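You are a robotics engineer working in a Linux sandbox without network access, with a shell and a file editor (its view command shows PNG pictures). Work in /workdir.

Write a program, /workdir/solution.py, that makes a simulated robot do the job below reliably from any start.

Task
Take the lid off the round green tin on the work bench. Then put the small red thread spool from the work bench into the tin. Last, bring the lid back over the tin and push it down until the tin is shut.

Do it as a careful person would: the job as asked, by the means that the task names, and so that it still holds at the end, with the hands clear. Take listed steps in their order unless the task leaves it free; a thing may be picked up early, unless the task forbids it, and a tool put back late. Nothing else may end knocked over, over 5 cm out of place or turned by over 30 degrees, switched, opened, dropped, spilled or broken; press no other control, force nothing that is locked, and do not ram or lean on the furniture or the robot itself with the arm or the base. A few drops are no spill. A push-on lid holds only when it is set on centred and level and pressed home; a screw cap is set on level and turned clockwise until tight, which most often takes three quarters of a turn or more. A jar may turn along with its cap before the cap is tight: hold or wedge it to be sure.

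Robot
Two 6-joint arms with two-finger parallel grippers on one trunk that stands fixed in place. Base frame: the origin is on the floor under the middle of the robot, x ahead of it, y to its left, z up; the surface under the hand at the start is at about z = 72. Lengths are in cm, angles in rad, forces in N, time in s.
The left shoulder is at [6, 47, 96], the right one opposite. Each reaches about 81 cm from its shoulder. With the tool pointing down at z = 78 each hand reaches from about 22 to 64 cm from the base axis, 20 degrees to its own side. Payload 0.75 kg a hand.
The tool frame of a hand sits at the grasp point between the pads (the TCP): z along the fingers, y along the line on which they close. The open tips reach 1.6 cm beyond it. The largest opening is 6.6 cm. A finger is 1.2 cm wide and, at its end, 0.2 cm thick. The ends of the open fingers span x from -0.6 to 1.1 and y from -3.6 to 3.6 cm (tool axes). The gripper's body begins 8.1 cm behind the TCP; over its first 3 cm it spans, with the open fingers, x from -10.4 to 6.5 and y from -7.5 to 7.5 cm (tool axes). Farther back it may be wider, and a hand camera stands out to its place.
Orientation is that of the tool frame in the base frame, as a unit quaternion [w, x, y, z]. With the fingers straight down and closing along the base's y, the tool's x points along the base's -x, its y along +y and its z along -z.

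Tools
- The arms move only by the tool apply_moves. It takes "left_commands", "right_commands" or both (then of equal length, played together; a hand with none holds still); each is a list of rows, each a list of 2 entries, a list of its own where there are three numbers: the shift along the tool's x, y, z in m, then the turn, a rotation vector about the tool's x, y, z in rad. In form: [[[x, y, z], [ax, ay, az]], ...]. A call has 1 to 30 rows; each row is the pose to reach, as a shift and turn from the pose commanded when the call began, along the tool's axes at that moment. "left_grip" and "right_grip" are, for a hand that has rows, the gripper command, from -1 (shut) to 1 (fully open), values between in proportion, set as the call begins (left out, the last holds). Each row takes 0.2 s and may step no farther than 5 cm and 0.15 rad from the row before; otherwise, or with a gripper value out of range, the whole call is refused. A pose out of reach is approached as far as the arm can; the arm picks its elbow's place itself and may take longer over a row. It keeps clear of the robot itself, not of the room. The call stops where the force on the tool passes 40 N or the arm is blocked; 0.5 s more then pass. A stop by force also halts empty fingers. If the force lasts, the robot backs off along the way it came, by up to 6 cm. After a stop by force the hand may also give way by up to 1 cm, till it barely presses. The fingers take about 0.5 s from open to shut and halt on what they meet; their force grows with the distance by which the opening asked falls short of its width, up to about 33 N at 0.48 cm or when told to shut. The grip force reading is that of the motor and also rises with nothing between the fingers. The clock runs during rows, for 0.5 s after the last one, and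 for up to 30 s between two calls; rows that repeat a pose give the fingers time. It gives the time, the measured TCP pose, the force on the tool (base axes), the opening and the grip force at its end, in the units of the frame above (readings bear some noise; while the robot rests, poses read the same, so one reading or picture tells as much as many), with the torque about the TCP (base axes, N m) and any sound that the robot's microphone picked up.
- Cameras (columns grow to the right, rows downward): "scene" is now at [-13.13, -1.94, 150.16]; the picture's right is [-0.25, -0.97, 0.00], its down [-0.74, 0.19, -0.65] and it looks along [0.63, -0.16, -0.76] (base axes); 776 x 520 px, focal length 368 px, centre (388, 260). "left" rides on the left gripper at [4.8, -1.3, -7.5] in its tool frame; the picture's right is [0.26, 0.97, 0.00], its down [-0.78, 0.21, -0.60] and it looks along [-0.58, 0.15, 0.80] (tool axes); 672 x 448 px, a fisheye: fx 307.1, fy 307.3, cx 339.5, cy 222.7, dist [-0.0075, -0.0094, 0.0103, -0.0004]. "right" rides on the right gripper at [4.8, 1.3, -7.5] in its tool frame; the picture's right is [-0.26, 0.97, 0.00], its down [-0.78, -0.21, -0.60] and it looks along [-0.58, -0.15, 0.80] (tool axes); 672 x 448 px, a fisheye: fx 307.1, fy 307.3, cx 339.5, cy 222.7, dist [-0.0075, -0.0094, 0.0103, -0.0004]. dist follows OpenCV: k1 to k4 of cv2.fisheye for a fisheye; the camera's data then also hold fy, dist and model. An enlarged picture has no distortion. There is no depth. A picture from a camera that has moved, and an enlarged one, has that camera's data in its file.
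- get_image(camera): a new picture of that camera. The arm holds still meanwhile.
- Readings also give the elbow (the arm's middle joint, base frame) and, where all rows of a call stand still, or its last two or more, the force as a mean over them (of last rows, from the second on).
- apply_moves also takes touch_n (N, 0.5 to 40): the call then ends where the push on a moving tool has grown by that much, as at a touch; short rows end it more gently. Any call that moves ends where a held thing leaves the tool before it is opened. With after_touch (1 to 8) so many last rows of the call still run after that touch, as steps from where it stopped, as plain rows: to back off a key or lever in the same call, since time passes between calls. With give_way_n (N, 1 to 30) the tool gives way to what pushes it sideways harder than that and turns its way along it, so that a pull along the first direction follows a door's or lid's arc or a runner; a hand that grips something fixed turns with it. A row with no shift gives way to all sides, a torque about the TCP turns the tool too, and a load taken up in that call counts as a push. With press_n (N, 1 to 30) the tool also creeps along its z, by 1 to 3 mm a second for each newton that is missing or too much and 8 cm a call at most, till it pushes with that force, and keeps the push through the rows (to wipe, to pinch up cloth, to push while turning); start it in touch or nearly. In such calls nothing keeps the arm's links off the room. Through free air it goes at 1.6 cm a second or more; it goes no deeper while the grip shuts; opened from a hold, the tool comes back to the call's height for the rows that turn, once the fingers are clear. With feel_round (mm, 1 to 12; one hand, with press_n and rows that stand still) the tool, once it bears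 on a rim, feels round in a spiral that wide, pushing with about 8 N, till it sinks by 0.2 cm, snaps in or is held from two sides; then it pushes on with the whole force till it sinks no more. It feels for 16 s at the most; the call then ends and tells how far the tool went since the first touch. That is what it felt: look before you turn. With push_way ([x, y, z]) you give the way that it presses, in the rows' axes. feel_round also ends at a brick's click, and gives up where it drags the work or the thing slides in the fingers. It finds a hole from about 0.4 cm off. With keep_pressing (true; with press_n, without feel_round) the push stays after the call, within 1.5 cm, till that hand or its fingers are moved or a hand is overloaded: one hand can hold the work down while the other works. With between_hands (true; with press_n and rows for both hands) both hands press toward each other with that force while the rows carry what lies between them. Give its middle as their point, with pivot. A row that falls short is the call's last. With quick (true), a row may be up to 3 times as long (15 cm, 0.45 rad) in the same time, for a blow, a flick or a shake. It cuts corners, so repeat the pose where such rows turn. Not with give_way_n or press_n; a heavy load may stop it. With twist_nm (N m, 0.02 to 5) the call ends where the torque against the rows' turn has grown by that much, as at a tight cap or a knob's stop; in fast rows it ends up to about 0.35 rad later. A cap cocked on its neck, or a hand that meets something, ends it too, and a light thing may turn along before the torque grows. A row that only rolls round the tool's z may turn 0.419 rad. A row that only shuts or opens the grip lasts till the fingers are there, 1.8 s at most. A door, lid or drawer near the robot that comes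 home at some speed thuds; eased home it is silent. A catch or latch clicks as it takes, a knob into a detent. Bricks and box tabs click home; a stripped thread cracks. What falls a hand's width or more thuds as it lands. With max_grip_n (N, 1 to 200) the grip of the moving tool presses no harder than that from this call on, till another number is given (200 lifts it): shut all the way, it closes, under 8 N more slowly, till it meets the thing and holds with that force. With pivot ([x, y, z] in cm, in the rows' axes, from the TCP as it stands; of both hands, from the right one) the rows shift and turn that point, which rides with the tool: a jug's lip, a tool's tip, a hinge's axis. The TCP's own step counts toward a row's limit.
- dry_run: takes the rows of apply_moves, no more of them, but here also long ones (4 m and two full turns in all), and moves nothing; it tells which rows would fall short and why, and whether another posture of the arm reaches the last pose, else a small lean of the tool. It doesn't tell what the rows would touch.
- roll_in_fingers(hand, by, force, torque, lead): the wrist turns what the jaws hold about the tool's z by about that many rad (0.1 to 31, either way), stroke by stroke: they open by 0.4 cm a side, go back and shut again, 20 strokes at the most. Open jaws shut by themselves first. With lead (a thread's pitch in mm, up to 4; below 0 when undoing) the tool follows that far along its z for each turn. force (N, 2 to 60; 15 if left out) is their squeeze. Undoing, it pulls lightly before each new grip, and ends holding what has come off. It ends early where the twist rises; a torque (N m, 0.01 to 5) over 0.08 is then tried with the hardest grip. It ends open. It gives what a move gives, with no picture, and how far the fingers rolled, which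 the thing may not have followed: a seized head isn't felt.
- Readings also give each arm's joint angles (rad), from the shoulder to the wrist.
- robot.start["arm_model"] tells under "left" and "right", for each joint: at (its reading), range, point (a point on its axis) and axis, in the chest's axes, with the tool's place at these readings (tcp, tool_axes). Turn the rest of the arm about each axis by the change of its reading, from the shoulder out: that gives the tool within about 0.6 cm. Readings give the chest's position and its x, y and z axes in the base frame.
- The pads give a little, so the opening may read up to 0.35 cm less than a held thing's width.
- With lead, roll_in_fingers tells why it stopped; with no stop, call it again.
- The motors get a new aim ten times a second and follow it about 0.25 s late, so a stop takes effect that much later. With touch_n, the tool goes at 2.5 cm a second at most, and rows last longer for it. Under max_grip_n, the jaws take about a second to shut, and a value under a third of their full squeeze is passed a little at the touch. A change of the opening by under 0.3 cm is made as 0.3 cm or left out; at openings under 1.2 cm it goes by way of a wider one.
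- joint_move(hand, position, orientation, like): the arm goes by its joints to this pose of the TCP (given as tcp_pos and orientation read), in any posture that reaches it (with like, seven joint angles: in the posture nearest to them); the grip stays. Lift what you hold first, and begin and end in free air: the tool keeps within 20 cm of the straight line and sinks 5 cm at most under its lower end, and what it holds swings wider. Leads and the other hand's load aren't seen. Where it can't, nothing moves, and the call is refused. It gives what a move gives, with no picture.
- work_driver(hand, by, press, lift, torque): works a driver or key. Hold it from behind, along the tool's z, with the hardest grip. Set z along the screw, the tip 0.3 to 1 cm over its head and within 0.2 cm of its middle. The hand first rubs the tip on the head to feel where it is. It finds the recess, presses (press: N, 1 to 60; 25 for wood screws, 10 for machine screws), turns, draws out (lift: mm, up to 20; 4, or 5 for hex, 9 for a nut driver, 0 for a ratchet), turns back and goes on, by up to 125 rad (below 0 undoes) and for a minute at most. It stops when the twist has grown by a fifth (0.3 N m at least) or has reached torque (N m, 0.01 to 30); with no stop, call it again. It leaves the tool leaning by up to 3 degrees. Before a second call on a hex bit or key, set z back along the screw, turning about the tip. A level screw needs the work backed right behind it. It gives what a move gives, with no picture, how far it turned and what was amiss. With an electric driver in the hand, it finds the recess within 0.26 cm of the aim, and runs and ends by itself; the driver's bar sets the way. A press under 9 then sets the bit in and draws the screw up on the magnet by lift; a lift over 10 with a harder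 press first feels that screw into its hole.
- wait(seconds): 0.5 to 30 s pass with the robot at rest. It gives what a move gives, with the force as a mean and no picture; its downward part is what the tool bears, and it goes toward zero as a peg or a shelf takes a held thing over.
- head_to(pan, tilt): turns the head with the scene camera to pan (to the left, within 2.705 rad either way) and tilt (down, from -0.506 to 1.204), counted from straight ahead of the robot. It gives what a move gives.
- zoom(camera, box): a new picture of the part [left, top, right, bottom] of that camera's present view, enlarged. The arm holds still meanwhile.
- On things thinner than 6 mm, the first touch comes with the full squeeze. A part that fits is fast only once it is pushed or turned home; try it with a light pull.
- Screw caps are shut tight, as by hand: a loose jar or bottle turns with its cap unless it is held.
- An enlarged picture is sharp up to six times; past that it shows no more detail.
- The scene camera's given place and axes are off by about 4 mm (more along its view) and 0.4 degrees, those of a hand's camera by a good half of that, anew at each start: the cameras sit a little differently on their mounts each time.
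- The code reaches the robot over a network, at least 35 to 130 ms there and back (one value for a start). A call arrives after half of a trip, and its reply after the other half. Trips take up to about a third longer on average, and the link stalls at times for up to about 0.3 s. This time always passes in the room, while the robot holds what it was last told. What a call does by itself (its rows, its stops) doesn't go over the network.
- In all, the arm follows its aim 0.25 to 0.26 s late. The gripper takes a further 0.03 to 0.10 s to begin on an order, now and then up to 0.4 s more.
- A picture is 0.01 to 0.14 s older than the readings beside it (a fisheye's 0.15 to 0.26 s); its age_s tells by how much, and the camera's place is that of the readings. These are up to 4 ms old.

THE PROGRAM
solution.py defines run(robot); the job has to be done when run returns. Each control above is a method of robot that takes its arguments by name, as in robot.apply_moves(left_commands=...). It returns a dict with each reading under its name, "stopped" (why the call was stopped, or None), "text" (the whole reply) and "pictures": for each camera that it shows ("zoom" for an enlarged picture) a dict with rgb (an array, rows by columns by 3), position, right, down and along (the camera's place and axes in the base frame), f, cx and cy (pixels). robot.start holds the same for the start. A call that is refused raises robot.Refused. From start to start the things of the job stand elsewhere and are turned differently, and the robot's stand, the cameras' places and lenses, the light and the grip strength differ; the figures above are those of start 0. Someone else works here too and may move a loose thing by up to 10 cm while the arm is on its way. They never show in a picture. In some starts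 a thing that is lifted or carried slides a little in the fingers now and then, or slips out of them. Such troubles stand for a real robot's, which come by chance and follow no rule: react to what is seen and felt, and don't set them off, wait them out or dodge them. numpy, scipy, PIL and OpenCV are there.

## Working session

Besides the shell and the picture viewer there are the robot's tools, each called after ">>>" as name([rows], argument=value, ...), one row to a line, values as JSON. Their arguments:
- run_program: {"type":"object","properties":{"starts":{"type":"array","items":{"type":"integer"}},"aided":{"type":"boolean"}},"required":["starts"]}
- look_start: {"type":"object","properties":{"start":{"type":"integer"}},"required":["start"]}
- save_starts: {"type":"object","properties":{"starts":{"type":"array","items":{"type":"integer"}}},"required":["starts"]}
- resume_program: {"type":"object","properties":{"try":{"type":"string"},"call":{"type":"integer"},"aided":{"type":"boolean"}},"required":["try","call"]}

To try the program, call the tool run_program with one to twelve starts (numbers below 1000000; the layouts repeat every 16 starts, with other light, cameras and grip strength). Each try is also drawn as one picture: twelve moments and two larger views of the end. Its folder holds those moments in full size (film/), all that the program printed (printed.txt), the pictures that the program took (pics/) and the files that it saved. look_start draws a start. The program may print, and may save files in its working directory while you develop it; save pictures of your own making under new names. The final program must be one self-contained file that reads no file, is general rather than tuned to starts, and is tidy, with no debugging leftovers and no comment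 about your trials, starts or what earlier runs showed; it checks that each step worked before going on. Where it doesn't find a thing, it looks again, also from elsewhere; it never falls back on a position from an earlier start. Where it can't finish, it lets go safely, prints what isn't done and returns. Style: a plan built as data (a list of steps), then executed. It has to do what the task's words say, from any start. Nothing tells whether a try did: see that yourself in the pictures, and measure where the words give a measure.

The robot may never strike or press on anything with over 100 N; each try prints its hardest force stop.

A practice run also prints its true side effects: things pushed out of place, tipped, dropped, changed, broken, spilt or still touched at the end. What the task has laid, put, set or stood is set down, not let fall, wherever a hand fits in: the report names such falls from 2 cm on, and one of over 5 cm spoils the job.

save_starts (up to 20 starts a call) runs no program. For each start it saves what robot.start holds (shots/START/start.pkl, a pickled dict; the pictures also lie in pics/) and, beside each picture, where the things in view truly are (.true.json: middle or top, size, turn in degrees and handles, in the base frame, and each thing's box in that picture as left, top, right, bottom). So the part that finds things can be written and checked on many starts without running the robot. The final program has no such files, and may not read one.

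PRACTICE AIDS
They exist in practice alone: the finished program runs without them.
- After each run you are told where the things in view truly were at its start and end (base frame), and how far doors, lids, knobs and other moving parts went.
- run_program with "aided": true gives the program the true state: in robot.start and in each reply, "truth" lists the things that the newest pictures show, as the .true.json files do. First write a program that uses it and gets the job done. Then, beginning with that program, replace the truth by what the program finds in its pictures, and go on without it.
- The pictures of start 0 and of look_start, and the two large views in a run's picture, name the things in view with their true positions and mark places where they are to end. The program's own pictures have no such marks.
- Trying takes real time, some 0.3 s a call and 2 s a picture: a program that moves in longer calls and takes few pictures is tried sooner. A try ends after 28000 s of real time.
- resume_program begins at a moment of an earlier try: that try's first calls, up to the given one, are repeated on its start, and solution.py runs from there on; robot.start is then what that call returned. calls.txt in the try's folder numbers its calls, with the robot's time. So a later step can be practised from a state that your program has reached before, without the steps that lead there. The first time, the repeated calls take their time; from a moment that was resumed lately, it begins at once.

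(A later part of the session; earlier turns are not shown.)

```bash
cd /workdir; cat src/c1_green.py src/c2_spool.py
```

```text
# ---------------------------------------------------------------- finding the lid and the tin

def outward(pixels, inside):
    """Unit normals of a closed curve, pointing away from a pixel within it."""
    tangent = unit(np.roll(pixels, -1, 0) - np.roll(pixels, 1, 0))
    normals = np.column_stack([tangent[:, 1], -tangent[:, 0]])
    return normals * np.sign(((pixels - inside) * normals).sum(1, keepdims=True))


def find_edges(view, pixels, normals, steel, reach):
    """Where the green (or the steel) ends along each normal, whether that is in open view, and whether it is clear."""
    step, gap = 0.5, 7
    offsets = np.arange(-reach - gap * step, reach + gap * step + 0.01, step)
    tangents = normals[:, ::-1] * [1, -1]
    lines = pixels[:, None] + offsets[None, :, None] * normals[:, None]
    colours = np.mean([view.sample(view.rgb, lines + k * tangents[:, None]) for k in (-1.5, -0.5, 0.5, 1.5)], 0)
    colours = cv2.GaussianBlur(colours, (9, 1), 1.5)
    change = np.linalg.norm(colours[:, gap + 1:1 - gap] - colours[:, gap - 1:-1 - gap], axis=-1)
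    tint = np.where(steel[:, None], greyness(colours), greenness(colours))
    inner, outer = tint[:, :-2 * gap], tint[:, 2 * gap:]
    drop = ramp(inner - outer, 0.04, 0.2) * ramp(inner, -0.02, 0.06) * (1 - 0.8 * ramp(outer, 0.1, 0.25))
    merit = change * drop * np.exp(-0.5 * (offsets[gap:-gap] / reach) ** 2)
    rows, best = np.arange(len(pixels)), np.clip(merit.argmax(1), 1, change.shape[1] - 2)
    before, peak, after = (change[rows, best + k] for k in (-1, 0, 1))
    fine = np.clip(0.5 * (before - after) / np.minimum(before - 2 * peak + after, -1e-3), -1, 1)
    edges = pixels + (offsets[gap + best] + step * fine)[:, None] * normals
    in_view = (darkness(colours[rows, best + 2 * gap]) < 0.5) & view.shows(edges, 5)
    return edges, in_view, in_view & (merit[rows, best] > 3)


def fit_edges(view, pose, edges_of, free, reach, knob=None):
    """Draw a pose onto the edges in a picture. The score is the share of edge points in view that agree.

    edges_of(pose) gives points in space, their normals in the picture and which of them lie on steel.
    Of x, y, z and two tilts the first `free` are fitted; knob is the pixel at which the lid's knob is seen.
    """
    scale, start = view.scale(pose.origin), pose

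    def moved(x):
        x = np.r_[x, np.zeros(6 - free)]
        return pose.origin + x[:3], turn(x[3:] / 10)

    for share in (1.0, 0.6, 0.3, 0.15, 0.0):
        span = max(share * reach * scale, 2.5)
        points, normals, steel = edges_of(pose)
        edges, in_view, clear = find_edges(view, view.project(points), normals, steel, span)
        if clear.sum() < 15:
            return Fit(start, 0.0)
        arms, normals, edges = points[clear] - pose.origin, normals[clear], edges[clear]

        def misses(x):
            origin, spin = moved(x)
            miss = ((view.project(origin + arms @ spin.T) - edges) * normals).sum(1)
            if knob is not None:
                miss = np.r_[miss, np.tile(0.3 * (view.project(origin + KNOB_HEIGHT * spin @ pose.axis) - knob), 12)]
            return np.r_[miss, 0.5 * x]

        x = least_squares(misses, np.zeros(free), loss="cauchy", f_scale=max(0.2 * span, 0.6), max_nfev=15).x
        agree = np.abs(misses(x)[:len(arms)]) < 1.0
        origin, spin = moved(x)
        pose = Pose(origin, spin @ pose.axis)
    return Fit(pose, float(agree.sum() / max(in_view.sum(), 0.35 * len(points))))


def fit_lid(view, pose, free):
    def edges_of(pose):
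        points = view.outline(pose, LID_SHAPE, 240)
        return points, outward(view.project(points), view.project(along(pose, 0.7))), np.zeros(len(points), bool)
    return fit_edges(view, pose, edges_of, free, 1.0, knob_middle(view, pose))


def fit_tin(view, pose, free, rim, reach=1.0):
    """Fit the foot of the tin, which a lid never hides, or else all of it with its open rim."""
    def edges_of(pose):
        body, mouth = view.outline(pose, TIN_SHAPE, 240), rings(pose, TIN_SHAPE[-1:], 200)[0]
        points = np.vstack([body, mouth])
        normals = np.vstack([outward(view.project(body), view.project(along(pose, TIN_HEIGHT / 2))),
                             outward(view.project(mouth), view.project(along(pose, TIN_HEIGHT)))])
        steel = np.arange(len(points)) >= len(body)
        used = np.where(steel, rim, (points - pose.origin) @ pose.axis < (LID_SEAT if rim else 2.0))
        used |= used.sum() < 30
        return points[used], normals[used], steel[used]
    return fit_edges(view, pose, edges_of, free, reach)


def knob_pixels(view, scale):
    """Pixels in spots of a knob's size that green surrounds at least in part, the clearest first."""
    shrink = min(1.0, 8.0 / scale)
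    green = ramp(greenness(blur(view.rgb, 0.8)), 0.08, 0.22).astype(np.float32)
    small = cv2.resize(green, None, fx=shrink, fy=shrink, interpolation=cv2.INTER_AREA)
    distance = np.hypot(*np.mgrid[-13:14, -13:14]) / (scale * shrink)
    ring, core = (distance > 1.0) & (distance < 1.5), distance < 0.8
    merit = cv2.filter2D(small, -1, (ring / ring.sum() - 1.5 * core / core.sum()).astype(np.float32))
    peaks = np.argwhere((merit > 0.22) & (merit == cv2.dilate(merit, np.ones((9, 9)))))
    return [(peak[::-1] + 0.5) / shrink - 0.5 for peak in sorted(peaks, key=lambda peak: -merit[tuple(peak)])[:6]]


def knob_middle(view, lid):
    """The pixel of the knob's middle, going mainly by its near edge: fingers and glare often hide the rest."""
    knob = along(lid, KNOB_HEIGHT)
    sight = unit(view.eye - knob)
    near = unit(sight * (sight @ lid.axis) - lid.axis + 1e-3 * view.axes[1])
    angles = np.linspace(0, 2 * np.pi, 48, endpoint=False)
    spokes = np.outer(np.cos(angles), near) + np.outer(np.sin(angles), np.cross(sight, near))
    radii = np.arange(0.4, 1.6, 0.02)
    plain = greenness(view.sample(blur(view.rgb, 0.8), view.project(knob + spokes[:, None] * radii[:, None]))) < 0.15
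    ends = plain.any(1) & ~plain[:, -1]
    if ends.sum() < 8:
        return view.project(knob)
    edge = radii[len(radii) - 1 - plain[ends, ::-1].argmax(1), None] * np.column_stack([np.cos(angles), np.sin(angles)])[ends]
    half_axes = 0.97 * np.array([np.sqrt(0.3 + 0.7 * (sight @ lid.axis) ** 2), 1.0])
    weight = np.where(np.cos(angles[ends]) > -0.1, 1.0, 0.3)
    x = least_squares(lambda x: weight * (np.linalg.norm((edge - x) / half_axes, axis=1) - 1), np.zeros(2),
                      loss="cauchy", f_scale=0.06).x
    return view.project(knob + x[0] * near + x[1] * np.cross(sight, near))


def find_lid(view, near, heights, axes, free=5):
    """The lid whose knob is in view or at the expected point, tried at these heights and along these axes."""
    scale = view.scale(near)
    green = ramp(greenness(blur(view.rgb, max(0.15 * scale, 0.8))), 0.0, 0.12).astype(np.float32)
    robot = darkness(blur(view.rgb, 1.0)).astype(np.float32)
    glare = ramp(blur(view.rgb, 1.0).min(-1), 170, 210).astype(np.float32)
    probes = np.array([rings(Pose(-KNOB_HEIGHT * axis, axis), [(9.2, 1.1), (11.1, 0.6)], 40) for axis in axes])
    guesses = []
    for pixel in [*knob_pixels(view, scale), view.project(near)]:
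        for z in heights:
            knob = view.on_level(pixel, z)
            inner, outer = np.moveaxis(view.project(knob + probes), 1, 0)
            within, beyond = view.sample(green, inner), view.sample(green, outer)
            telling = view.shows(outer) * (1 - view.sample(robot, outer)) * (1 - view.sample(glare, inner))
            merit = (telling * (within * (1 - beyond) - 2 * (1 - within))).mean(1)
            merit -= knob[2] + probes[:, 1, :, 2].min(1) < BENCH_Z - 2.0
            best = merit.argmax()
            guesses.append((merit[best], Pose(knob - KNOB_HEIGHT * axes[best], axes[best])))
    guesses.sort(key=lambda guess: -guess[0])
    fits = [fit_lid(view, pose, free) for merit, pose in guesses[:4] if merit > -0.05]
    return fit_lid(view, best_of(fits).pose, free) if fits else Fit(None, 0.0)


def find_tin(view, near, span, lid):
    """The tin that stands within span of a point, going by its green wall and leaving the lid out."""
    smooth = blur(view.rgb, 1.0)
    unknown = (darkness(smooth) > 0.5) | view.cover(lid, LID_SHAPE, 0.3)
    vote = np.where(unknown, 0, 2 * ramp(greenness(smooth), -0.02, 0.1) - 1).astype(np.float32)
    steps = np.arange(-span, span + 0.1, 0.7)
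    places = bench_grid(near[0] + steps, near[1] + steps).reshape(-1, 3)
    facing = np.arctan2(*(view.eye - places)[:, 1::-1].T)[:, None] + np.linspace(-1.15, 1.15, 15)
    spokes = np.stack([np.cos(facing), np.sin(facing), np.zeros_like(facing)], -1)
    merit = 0
    for weight, radius, height in ((1.5, TIN_RADIUS, 1.0), (1, TIN_RADIUS, 2.5), (1, TIN_RADIUS, 6.3), (-1.5, 10.6, 0)):
        pixels = view.project(places[:, None] + radius * spokes + height * UP)
        merit = merit + weight * (view.sample(vote, pixels) * view.shows(pixels)).mean(1)
    return fit_tin(view, Pose(places[merit.argmax()], UP), 2, False) if merit.max() > 2.0 else Fit(None, 0.0)


def tilted_axes(axis, most, step):
    """Directions spread over a cone round an axis."""
    grid = np.arange(-np.floor(most / step), np.floor(most / step) + 1) * step
    return np.array([swing(UP, axis) @ turn([a, b, 0]) @ UP for a in grid for b in grid if np.hypot(a, b) <= most])


# ---------------------------------------------------------------- finding the spool

def close_up(view, point, half=4.6, scale=7.0):
    """A small undistorted view aimed at a point, with so many pixels for a centimetre there."""
    distance, size = norm(point - view.eye), int(2 * half * scale)
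    right, down, ahead = view.axes @ swing(view.axes[2], unit(point - view.eye)).T
    offsets = (np.arange(size) + 0.5 - size / 2) / scale
    pixels = view.project(point + offsets[None, :, None] * right + offsets[:, None, None] * down)
    rgb = view.sample(blur(view.rgb, max(0.4 * view.scale(point) / scale, 0.3)), pixels)
    return View(dict(rgb=rgb * view.shows(pixels)[..., None], position=view.eye, right=right, down=down, along=ahead,
                     f=scale * distance, cx=size / 2, cy=size / 2))


def draw_spool(view, pose, grid, softness):
    """How much of each pixel is thread and how much is flange, for a spool with its middle at the origin."""
    if pose.axis @ (view.eye - pose.origin) < 0:
        pose = Pose(pose.origin, -pose.axis)
    end, core = SPOOL_HEIGHT / 2, SPOOL_HEIGHT / 2 - FLANGE
    circles = view.project(rings(pose, [(SPOOL_RADIUS, -end + 0.1), (SPOOL_RADIUS, -core), (THREAD_RADIUS, -core),
                                        (THREAD_RADIUS, core), (SPOOL_RADIUS, core), (SPOOL_RADIUS, end - 0.1)], 32))
    way = circles[-1].mean(0) - circles[0].mean(0)
    angles = np.arctan2(way[1], way[0]) + np.linspace(0, 2 * np.pi, 20, endpoint=False)
    normals = np.array([np.cos(angles), np.sin(angles)], np.float32)
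    heights = normals.T @ grid
    bounds = (circles.reshape(3, -1, 2) @ normals).max(1).astype(np.float32)
    far, thread, near = (0.5 - 0.5 * np.tanh((heights - bound[:, None]).max(0) / softness) for bound in bounds)
    return thread * (1 - near), near + far * (1 - thread) * (1 - near)


def fit_spool(view, guesses, rise, tip):
    """The best fit from several poses that share a place; rise and tip say how far height and tilt may be off."""
    view = close_up(view, guesses[0].origin)
    rgb = view.rgb.reshape(-1, 3)
    grid = np.indices(view.rgb.shape[:2])[::-1].reshape(2, -1).astype(np.float32)
    red = ramp(redness(rgb), 0.1, 0.32)
    white = ramp(rgb.min(1) / (rgb.max(1) + 10), 0.55, 0.8) * ramp(rgb.max(1), 90, 140)
    seen = 1 - darkness(rgb)
    ground = np.average(white, weights=seen + 1e-6)

    def refine(guess, softness, steps, x):
        across = unit(np.cross(guess.axis, [0.0, 0.0, 1.0] if abs(guess.axis[2]) < 0.7 else [1.0, 0.0, 0.0]))
        pivots = np.array([across, np.cross(guess.axis, across)])
        stiffness = np.array([0.05, 0.05, 1 / rise, 0.1 / tip, 0.1 / tip if abs(guess.axis[2]) > 0.7 else 0.05])

        def pose_at(x):
            return Pose(guess.origin + x[:3], turn(0.1 * x[3:] @ pivots) @ guess.axis)

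        def misses(x):
            thread, flange = draw_spool(view, pose_at(x), grid, softness)
            pale = flange + ground * (1 - flange - thread)
            return np.r_[seen * (thread - red), 0.8 * seen * (pale - white), 1.5 * stiffness * x]

        for _ in range(steps):
            miss = misses(x)
            slope = np.array([(misses(x + 0.03 * way) - miss) / 0.03 for way in np.eye(5)])
            x = x - np.clip(np.linalg.solve(slope @ slope.T + 0.5 * np.eye(5), slope @ miss), -0.8, 0.8)
        return norm(misses(x)), x, pose_at(x)

    rough = [(*refine(guess, 2.5, 4, np.zeros(5)), guess) for guess in guesses]
    _, _, pose = min((refine(guess, 1.0, 6, x) for _, x, _, guess in sorted(rough, key=lambda r: r[0])[:2]),
                     key=lambda result: result[0])
    thread, flange = draw_spool(view, pose, grid, 1.0)
    halo = sum(draw_spool(view, pose, grid, 5.0)) > 0.1
    overlap = (seen * halo * np.minimum(thread, red)).sum() / ((seen * halo * np.maximum(thread, red)).sum() + 5)
    paleness = (seen * flange * white).sum() / ((seen * flange).sum() + 5)
    return Fit(pose, float(overlap * min(1.0, paleness / 0.55)))


def resting_spools(view, pixel, floor):
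    """The ways in which a spool may stand or lie on a level, its thread seen at a pixel."""
    upright = Pose(at_height(view.on_level(pixel, floor + 1.3), floor + SPOOL_HEIGHT / 2), UP)
    middle = view.on_level(pixel, floor + SPOOL_RADIUS)
    return [upright] + [Pose(middle, np.array([np.cos(a), np.sin(a), 0.0])) for a in np.arange(4) * np.pi / 4]


def find_spool(view, near, span, rise, tip):
    """The red blob within span of a point that looks most like the spool."""
    red, blobs = redness(blur(view.rgb, 0.8)), []
    for level in (0.15, 0.22, 0.3, 0.4, 0.48):
        _, _, stats, middles = cv2.connectedComponentsWithStats((red > level).astype(np.uint8))
        for (_, _, width, height, area), pixel in zip(stats[1:], middles[1:]):
            place = view.on_level(pixel, BENCH_Z + 1.4)
            scale = view.scale(place)
            likely = 0.25 < area / scale ** 2 < 16 and max(width, height) < 6 * scale and norm((place - near)[:2]) < span
            if likely and all(norm(pixel - other) > scale for _, other in blobs):
                column, row = pixel.round().astype(int)
                around = view.rgb[max(row - int(3 * scale), 0):row + int(3 * scale) + 1,
                                  max(column - int(3 * scale), 0):column + int(3 * scale) + 1]
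                pale = np.mean(around.min(-1) > 0.7 * around.max(-1) + 5)
                blobs.append((red[row, column] + min(pale, 0.1) * 3, pixel))
    best = Fit(None, 0.0)
    for _, pixel in sorted(blobs, key=lambda blob: -blob[0])[:6]:
        fit = fit_spool(view, resting_spools(view, pixel, BENCH_Z), rise, tip)
        if fit.score > best.score:
            best = fit
        if best.score > 0.7:
            break
    return best
```

```bash
cd /workdir; cat src/d_arm.py src/e_look.py
```

```text
# ---------------------------------------------------------------- the robot

WRIST_LENGTH, MAX_OPENING, ROW_TIME, HEAD_TILT = 20.0, 6.6, 0.2, 0.95


def eased(count):
    return 0.5 - 0.5 * np.cos(np.pi * np.arange(1, count + 1) / count)


class Chain:
    """Kinematics of one arm, from the model that the robot gives at the start."""

    JOINTS = [0, 1, 3, 4, 5, 6]

    def __init__(self, start, side):
        model = start["arm_model"][side]
        chest, axes = np.array(start["chest position"]), np.array(start["chest axes"])
        self.q0 = np.array(model["at"])[self.JOINTS]
        self.limits = np.array(model["range"])[self.JOINTS]
        self.points = np.array(model["point"])[self.JOINTS] @ axes + chest
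        self.axes = unit(np.array(model["axis"])[self.JOINTS] @ axes)
        self.tcp0 = np.array(model["tcp"]) @ axes + chest
        self.tool0 = turn(rotvec_of((np.array(model["tool_axes"]) @ axes).T))
        self.shoulder = self.points[1]

    def forward(self, q):
        """Tool position, tool axes and Jacobian at the joint angles q."""
        rot, shift, points, axes = np.eye(3), np.zeros(3), [], []
        for axis, point, step in zip(self.axes, self.points, turn(self.axes * (q - self.q0)[:, None])):
            points.append(rot @ point + shift)
            axes.append(rot @ axis)
            shift, rot = shift + rot @ (point - step @ point), rot @ step
        tcp, axes = rot @ self.tcp0 + shift, np.array(axes)
        return tcp, rot @ self.tool0, np.vstack([np.cross(axes, tcp - np.array(points)).T, axes.T])

    def inverse(self, pos, rot, q):
        """Joint angles near q for a tool pose, and by how much they miss it."""
        weight = np.array([1.0, 1.0, 1.0, 20.0, 20.0, 20.0])
        low, high = self.limits[:, 0] + 0.04, self.limits[:, 1] - 0.04
        low[2] = 0.3
        for _ in range(40):
            tcp, tool, jac = self.forward(q)
            miss = weight * np.r_[pos - tcp, rotvec_of(rot @ tool.T)]
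            if norm(miss) < 2e-3:
                break
            jac = jac * weight[:, None]
            step = np.linalg.solve(jac.T @ jac + 0.3 * np.eye(6), jac.T @ miss)
            q = np.clip(q + step * min(1.0, 0.3 / np.abs(step).max()), low, high)
        return q, norm(miss)


class Arm:
    """Straight moves of one hand, with each joint led by as much as its friction holds it back."""

    FRICTION = np.array([0.004, 0.02, 0.006, 0.003, 0.0045, 0.004])
    FINE_JOINTS = [1, 3, 4]

    def __init__(self, rig, side):
        self.rig, self.side = rig, side
        self.chain = Chain(rig.state, side)
        self.lead = np.zeros(6)
        self.load = None

    def read(self, name):
        return np.array(self.rig.state[f"{self.side}_{name}"], float)

    @property
    def pos(self):
        return self.read("tcp_pos")

    @property
    def rot(self):
        return Rotation.from_quat(np.roll(self.read("orientation"), -1)).as_matrix()

    @property
    def joints(self):
        return self.read("joint angles")[Chain.JOINTS]

    def bearing(self, point):
        """The direction from the shoulder to a point."""
        return float(np.arctan2(*(point - self.chain.shoulder)[1::-1]))

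    def distance(self, point):
        """The level distance from the shoulder to a point."""
        return norm((point - self.chain.shoulder)[:2])

    def stretch(self, pos, rot):
        """The distance from the shoulder to the wrist for a tool pose."""
        return norm(pos - WRIST_LENGTH * rot[:, 2] - self.chain.shoulder)

    def point(self, carried):
        """Where a point is that rides with the tool."""
        return self.pos + self.rot @ carried

    def in_hand(self, pose):
        return Pose(self.rot.T @ (pose.origin - self.pos), self.rot.T @ pose.axis)

    def in_room(self, pose):
        return Pose(self.point(pose.origin), self.rot @ pose.axis)

    def move(self, pos, rot=None, speed=11.0, pressing=False):
        """Go straight to a pose, easing in and out; speed is the mean, in cm/s."""
        shift = pos - self.pos
        spin = np.zeros(3) if rot is None else rotvec_of(rot @ self.rot.T)
        count = max(int(np.ceil(max(norm(shift) / speed, norm(spin) / 0.25) / ROW_TIME)), 3)
        if count > 30:
            self.move(pos - shift / 2, turn(spin / 2) @ self.rot, speed)
            return self.move(pos, rot, speed, pressing)
        q = start = self.joints
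        tcp, tool, _ = self.chain.forward(q)
        path = []
        for share in eased(count):
            q, miss = self.chain.inverse(tcp + share * shift, turn(share * spin) @ tool, q)
            if miss > 1.5:
                raise Setback(f"the {self.side} hand cannot reach that far")
            path.append(q)
        return self.play(start, path, pressing)

    def nudge(self, point, target, pressing=False, sink=0.0):
        """Bring a point that rides with the tool to a place nearby. Shoulder and wrist alone do that most exactly.

        The shoulder then turns on by itself as if to sink so far, which bears down without dragging sideways.
        """
        q = self.joints
        jac = self.chain.forward(q)[2]
        slope = jac[:3] + np.cross(jac[3:].T, point - self.pos).T
        step = np.zeros(6)
        step[self.FINE_JOINTS] = np.linalg.solve(slope[:, self.FINE_JOINTS], target - point)
        if np.abs(step).max() > 0.08:
            return self.move(self.pos + target - point - sink * UP, None, 4.0, pressing)
        step[1] -= sink / slope[2, 1]
        return self.play(q, [q + share * step for share in eased(3)], pressing)

    def relax(self):
        """Stop pressing on whatever the hand touches."""
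        self.play(self.joints, [self.joints] * 3, False)

    def play(self, start, path, pressing):
        """Send a path of joint angles as rows, and keep track of how far the aim leads each joint."""
        tcp, tool, _ = self.chain.forward(start + self.lead)
        rows, lead, anchor = [], np.zeros(6), start
        for count, q in enumerate(path, 1):
            moving = np.abs(q - anchor) > 0.0015
            lead = np.where(moving, np.sign(q - anchor) * self.FRICTION, lead)
            anchor = np.where(moving, q, anchor)
            aim = q + lead + np.where(lead == 0, self.lead * (1 - count / len(path)), 0)
            pos, rot, _ = self.chain.forward(aim)
            rows.append([(tool.T @ (pos - tcp) / 100).tolist(), rotvec_of(tool.T @ rot).tolist()])
        stopped = self.send(rows)
        self.lead = aim - self.joints
        if stopped:
            self.lead = np.zeros(6)
        elif not pressing:
            self.lead = np.clip((self.lead + lead) / 2, -1.4 * self.FRICTION, 1.4 * self.FRICTION)
        if self.load is not None and self.read("opening") < 1.0:
            name, self.load = self.load.name, None
            raise Setback(f"the {name} slipped out of the fingers")
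        if stopped and not pressing:
            raise Setback(f"the {self.side} arm was stopped: {stopped}")

    def send(self, rows, **options):
        return self.rig.call("apply_moves", **options, **{f"{self.side}_commands": rows})["stopped"]

    def grip(self, opening, force=200):
        """Set the opening with the arm at rest; fingers that a jolt halts are told once more."""
        rest, order = [[[0.0] * 3, [0.0] * 3]] * 4, {f"{self.side}_grip": 2 * opening / MAX_OPENING - 1, "max_grip_n": force}
        if self.send(rest, **order):
            self.lead = np.zeros(6)
            self.send(rest, **order)

    def press(self, depth):
        """Aim this much deeper than before, and give the force with which the hand then bears down."""
        self.send([[(self.rot.T @ UP * -share * depth / 100).tolist(), [0.0] * 3] for share in eased(3)])
        self.lead = np.zeros(6)
        return self.read("contact_force")[2]


class Rig:
    """The robot, with its latest readings, its cameras and the sounds heard so far."""

    def __init__(self, robot):
        self.robot = robot
        self.state = dict(robot.start)
        self.sounds = []
        self.arms = [Arm(self, "left"), Arm(self, "right")]
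        self.head = None
        self.wood = {}
        for camera, picture in robot.start["pictures"].items():
            self.balanced(camera, picture)

    def call(self, name, **arguments):
        try:
            reply = getattr(self.robot, name)(**arguments)
        except self.robot.Refused as refusal:
            raise Setback(f"{name} was refused: {refusal}") from refusal
        self.state.update(reply)
        self.sounds += re.findall(r"\w+", " ".join(re.findall(r"^heard.*", reply["text"], re.MULTILINE)))
        return reply

    def balanced(self, camera, picture):
        """A view without its colour cast, going by the fullest view of the bench that its camera has had."""
        view = View(picture)
        self.wood[camera] = max(self.wood.get(camera, [WOOD]), view.wood_tints(), key=len)
        view.rgb *= (WOOD / np.median(self.wood[camera], 0)).astype(np.float32)
        return view

    def picture(self, camera):
        return self.balanced(camera, self.call("get_image", camera=camera)["pictures"][camera])

    def turn_head(self, pan):
        self.call("head_to", pan=pan, tilt=HEAD_TILT)
        self.head = self.picture("scene")

    def enlarged(self, point, width):
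        """A picture from the head that shows about so many centimetres across at a point."""
        size = self.head.size
        half = size / 2 * min(1.0, width * self.head.scale(point) / size[0])
        middle = np.clip(self.head.project(point), half, size - half)
        box = np.r_[middle - half, middle + half].round().astype(int).tolist()
        return self.balanced("scene", self.call("zoom", camera="scene", box=box)["pictures"]["zoom"])


# ---------------------------------------------------------------- looking for things

BENCH_MIDDLE = np.array([42.0, 0.0, BENCH_Z])
SAFE_Z = 90.0


class Job:
    """What is known so far: the poses of the things as the head sees them, and where the lid sat on the tin."""

    def __init__(self, robot):
        self.rig = Rig(robot)
        self.lid = self.tin = self.spool = None
        self.lid_hand = self.spool_hand = self.way = None
        self.seat = Pose(LID_SEAT * UP, UP)
        self.pressed = False
        self.vain_searches = 0


def lift_to(arm, z, speed):
    """Lift a hand to a height, drawing it in where the arm is too short to go straight up."""
    goal = at_height(arm.pos, z)
    while arm.stretch(goal, arm.rot) > 59.0:
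        goal = goal + 0.5 * unit(at_height(arm.chain.shoulder - goal, 0.0))
    arm.move(goal, speed=speed)


def park(arm):
    """Draw a hand up and back to its own side, out of the head's view of the bench."""
    place = arm.chain.shoulder + [24.0, -9.0 * np.sign(arm.chain.shoulder[1]), 9.0]
    for _ in range(3):
        if arm.pos[2] < SAFE_Z - 2.5:
            lift_to(arm, SAFE_Z - 1.0, 8.0)
    if norm(arm.pos - place) > 4.0:
        arm.move(place, tool_axes(arm.bearing(place)))


def views_of_bench(rig):
    """Ever more views of the bench: from the head, with the head turned, and from the free hands."""
    yield rig.enlarged(BENCH_MIDDLE, 105.0)
    for pan in (0.5, -0.5):
        rig.turn_head(pan)
        view = rig.enlarged(BENCH_MIDDLE + [0.0, 70.0 * pan, 0.0], 80.0)
        rig.turn_head(0.0)
        yield view
    for arm in rig.arms:
        side = np.sign(arm.chain.shoulder[1])
        for place in ([36.0, 6.0 * side, 101.0], [47.0, 16.0 * side, 101.0], [36.0, 34.0 * side, 101.0]):
            if arm.load is None:
                arm.move(np.array(place), tool_axes(arm.bearing(place), 0.15))
                view = rig.picture(arm.side)
                park(arm)
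                yield view


def search(job, name, find, good):
    for view in views_of_bench(job.rig):
        fit = find(view)
        if fit.score > good:
            return fit.pose
    job.vain_searches += 1
    raise Setback(f"the {name} is nowhere to be seen")


def lid_anywhere(view):
    """The lid on the tin or flat on the bench, or else in any way that it may have fallen."""
    levels = BENCH_Z + KNOB_HEIGHT + np.array([0.0, LID_SEAT])
    fit = find_lid(view, at_height(BENCH_MIDDLE, levels.mean()), levels, [UP], 2)
    if fit.score < 0.4:
        fit = find_lid(view, at_height(BENCH_MIDDLE, levels.mean()), np.arange(levels[0], levels[1] + 3, 1.2),
                       tilted_axes(UP, 0.6, 0.1))
    return fit


def locate_lid(job):
    job.lid = search(job, "lid", lid_anywhere, 0.3)


def locate_tin(job):
    """Measure the tin's place in an enlarged picture of its foot, after a search if it is not where it was."""
    def measured():
        fit = fit_tin(job.rig.enlarged(along(job.tin, 3.0), 42.0), job.tin, 2, False, 1.5)
        if fit.score > 0.55:
            job.tin = fit.pose
        return fit.score > 0.55

    if job.tin is None or not measured():
        job.tin = search(job, "tin", lambda view: find_tin(view, BENCH_MIDDLE, 45.0, job.lid), 0.45)
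        measured()


def locate_spool(job):
    def find(view):
        if view.dist is None:
            return find_spool(view, BENCH_MIDDLE, 55.0, 0.02, 0.01)
        return find_spool(view, BENCH_MIDDLE, 55.0, 1.0, 0.05)
    job.spool = search(job, "spool", find, 0.48)


def see_lid(arm, guess, held=False):
    """The lid in the hand's own picture, and so in terms of that arm's readings. Shut fingers hide much of its rim."""
    view, knob = arm.rig.picture(arm.side), along(guess, KNOB_HEIGHT)
    fit = fit_lid(view, guess, 5)
    for rise, tip, good in ((0.9 if held else 1.5, 0.15, 0.5), (7.5, 0.6, 0.3 if held else 0.42)):
        heights = knob[2] + np.linspace(-rise, rise, 2 * int(np.ceil(rise / 0.95)) + 1)
        heights = heights[(heights > BENCH_Z + 1.0) & (heights < view.eye[2] - 5.0)]
        fit = best_of([fit, find_lid(view, knob, heights, tilted_axes(guess.axis, tip, 0.07))])
        if fit.score > good:
            return fit.pose
    raise Setback("the hand's camera does not show the lid")


def see_spool(arm, guess):
    view = arm.rig.picture(arm.side)
    fit = fit_spool(view, [guess], 1.0, 0.08)
    if fit.score < 0.45:
        fit = best_of([fit, find_spool(view, guess.origin, 14.0, 1.0, 0.08)])
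    if fit.score < 0.3:
        raise Setback("the hand's camera does not show the spool")
    return fit.pose


def see_tin(job, arm):
    """The open tin in terms of an arm's readings, going by its rim; the head tells where to look for it."""
    locate_tin(job)
    view, best = arm.rig.picture(arm.side), Fit(None, 0.0)
    for shift in ([0, 0, 0], [1.5, 0, 0], [-1.5, 0, 0], [0, 1.5, 0], [0, -1.5, 0]):
        fit = fit_tin(view, Pose(job.tin.origin + shift, UP), 3, True, 2.0)
        fit = fit_tin(view, fit.pose, 5, True)
        if fit.score > best.score and norm(fit.pose.origin - job.tin.origin) < 3.5:
            best = fit
    return Pose(along(best.pose, TIN_HEIGHT) - TIN_HEIGHT * UP, UP) if best.score > 0.4 else job.tin


def beyond_front_edge(grid, shade, wood, tin):
    """The part of a map that lies beyond the bench's front edge, a straight line at which the wood gets darker."""
    both = np.roll(wood, 2, 1) & np.roll(wood, -2, 1)
    step = both * np.clip(np.roll(shade, -2, 1) - np.roll(shade, 2, 1), -0.1, 0.4)
    ahead, aside = np.moveaxis(grid - tin.origin, -1, 0)[:2]
    best, beyond = 6.0, np.ones_like(wood)
    for slant in np.arange(-0.35, 0.36, 0.01):
        depth = ahead - slant * aside
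        sums, lines = np.histogram(depth, np.arange(-30.0, -9.0, 0.5), weights=step)
        if sums.max() > best:
            best, beyond = sums.max(), depth > lines[sums.argmax()] + 0.5
    return beyond


def bare_spots(job, leaving=None):
    """Points on the bench, and how far each is from anything but its bare top and a small thing that is leaving it."""
    view = job.rig.enlarged(BENCH_MIDDLE, 135.0)
    grid = bench_grid(np.arange(10.0, 75.0, 0.5), np.arange(-60.0, 60.0, 0.5))
    pixels = view.project(grid)
    rgb = view.sample(blur(view.rgb, 1.0), pixels) + 1
    tint, shade = np.log(rgb[..., ::2] / rgb[..., 1:2]), np.log(rgb[..., 1])
    around = np.abs(distances(grid, job.tin.origin) - 16.0) < 4.0
    wood = np.linalg.norm(tint - np.median(tint[around], 0), axis=-1) < 0.2
    wood &= (shade > np.median(shade[around]) - 0.9) & view.shows(pixels)
    free = wood if leaving is None else wood | (distances(grid, leaving.origin) < 4.5)
    bare = cv2.medianBlur((free & beyond_front_edge(grid, shade, wood, job.tin)).astype(np.uint8), 3)
    room = 0.5 * cv2.distanceTransform(np.pad(bare, 1), cv2.DIST_L2, 5)[1:-1, 1:-1]
    return grid[::2, ::2].reshape(-1, 3), room[::2, ::2].ravel()


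def distances(points, point):
    return np.linalg.norm((points - point)[..., :2], axis=-1)
```

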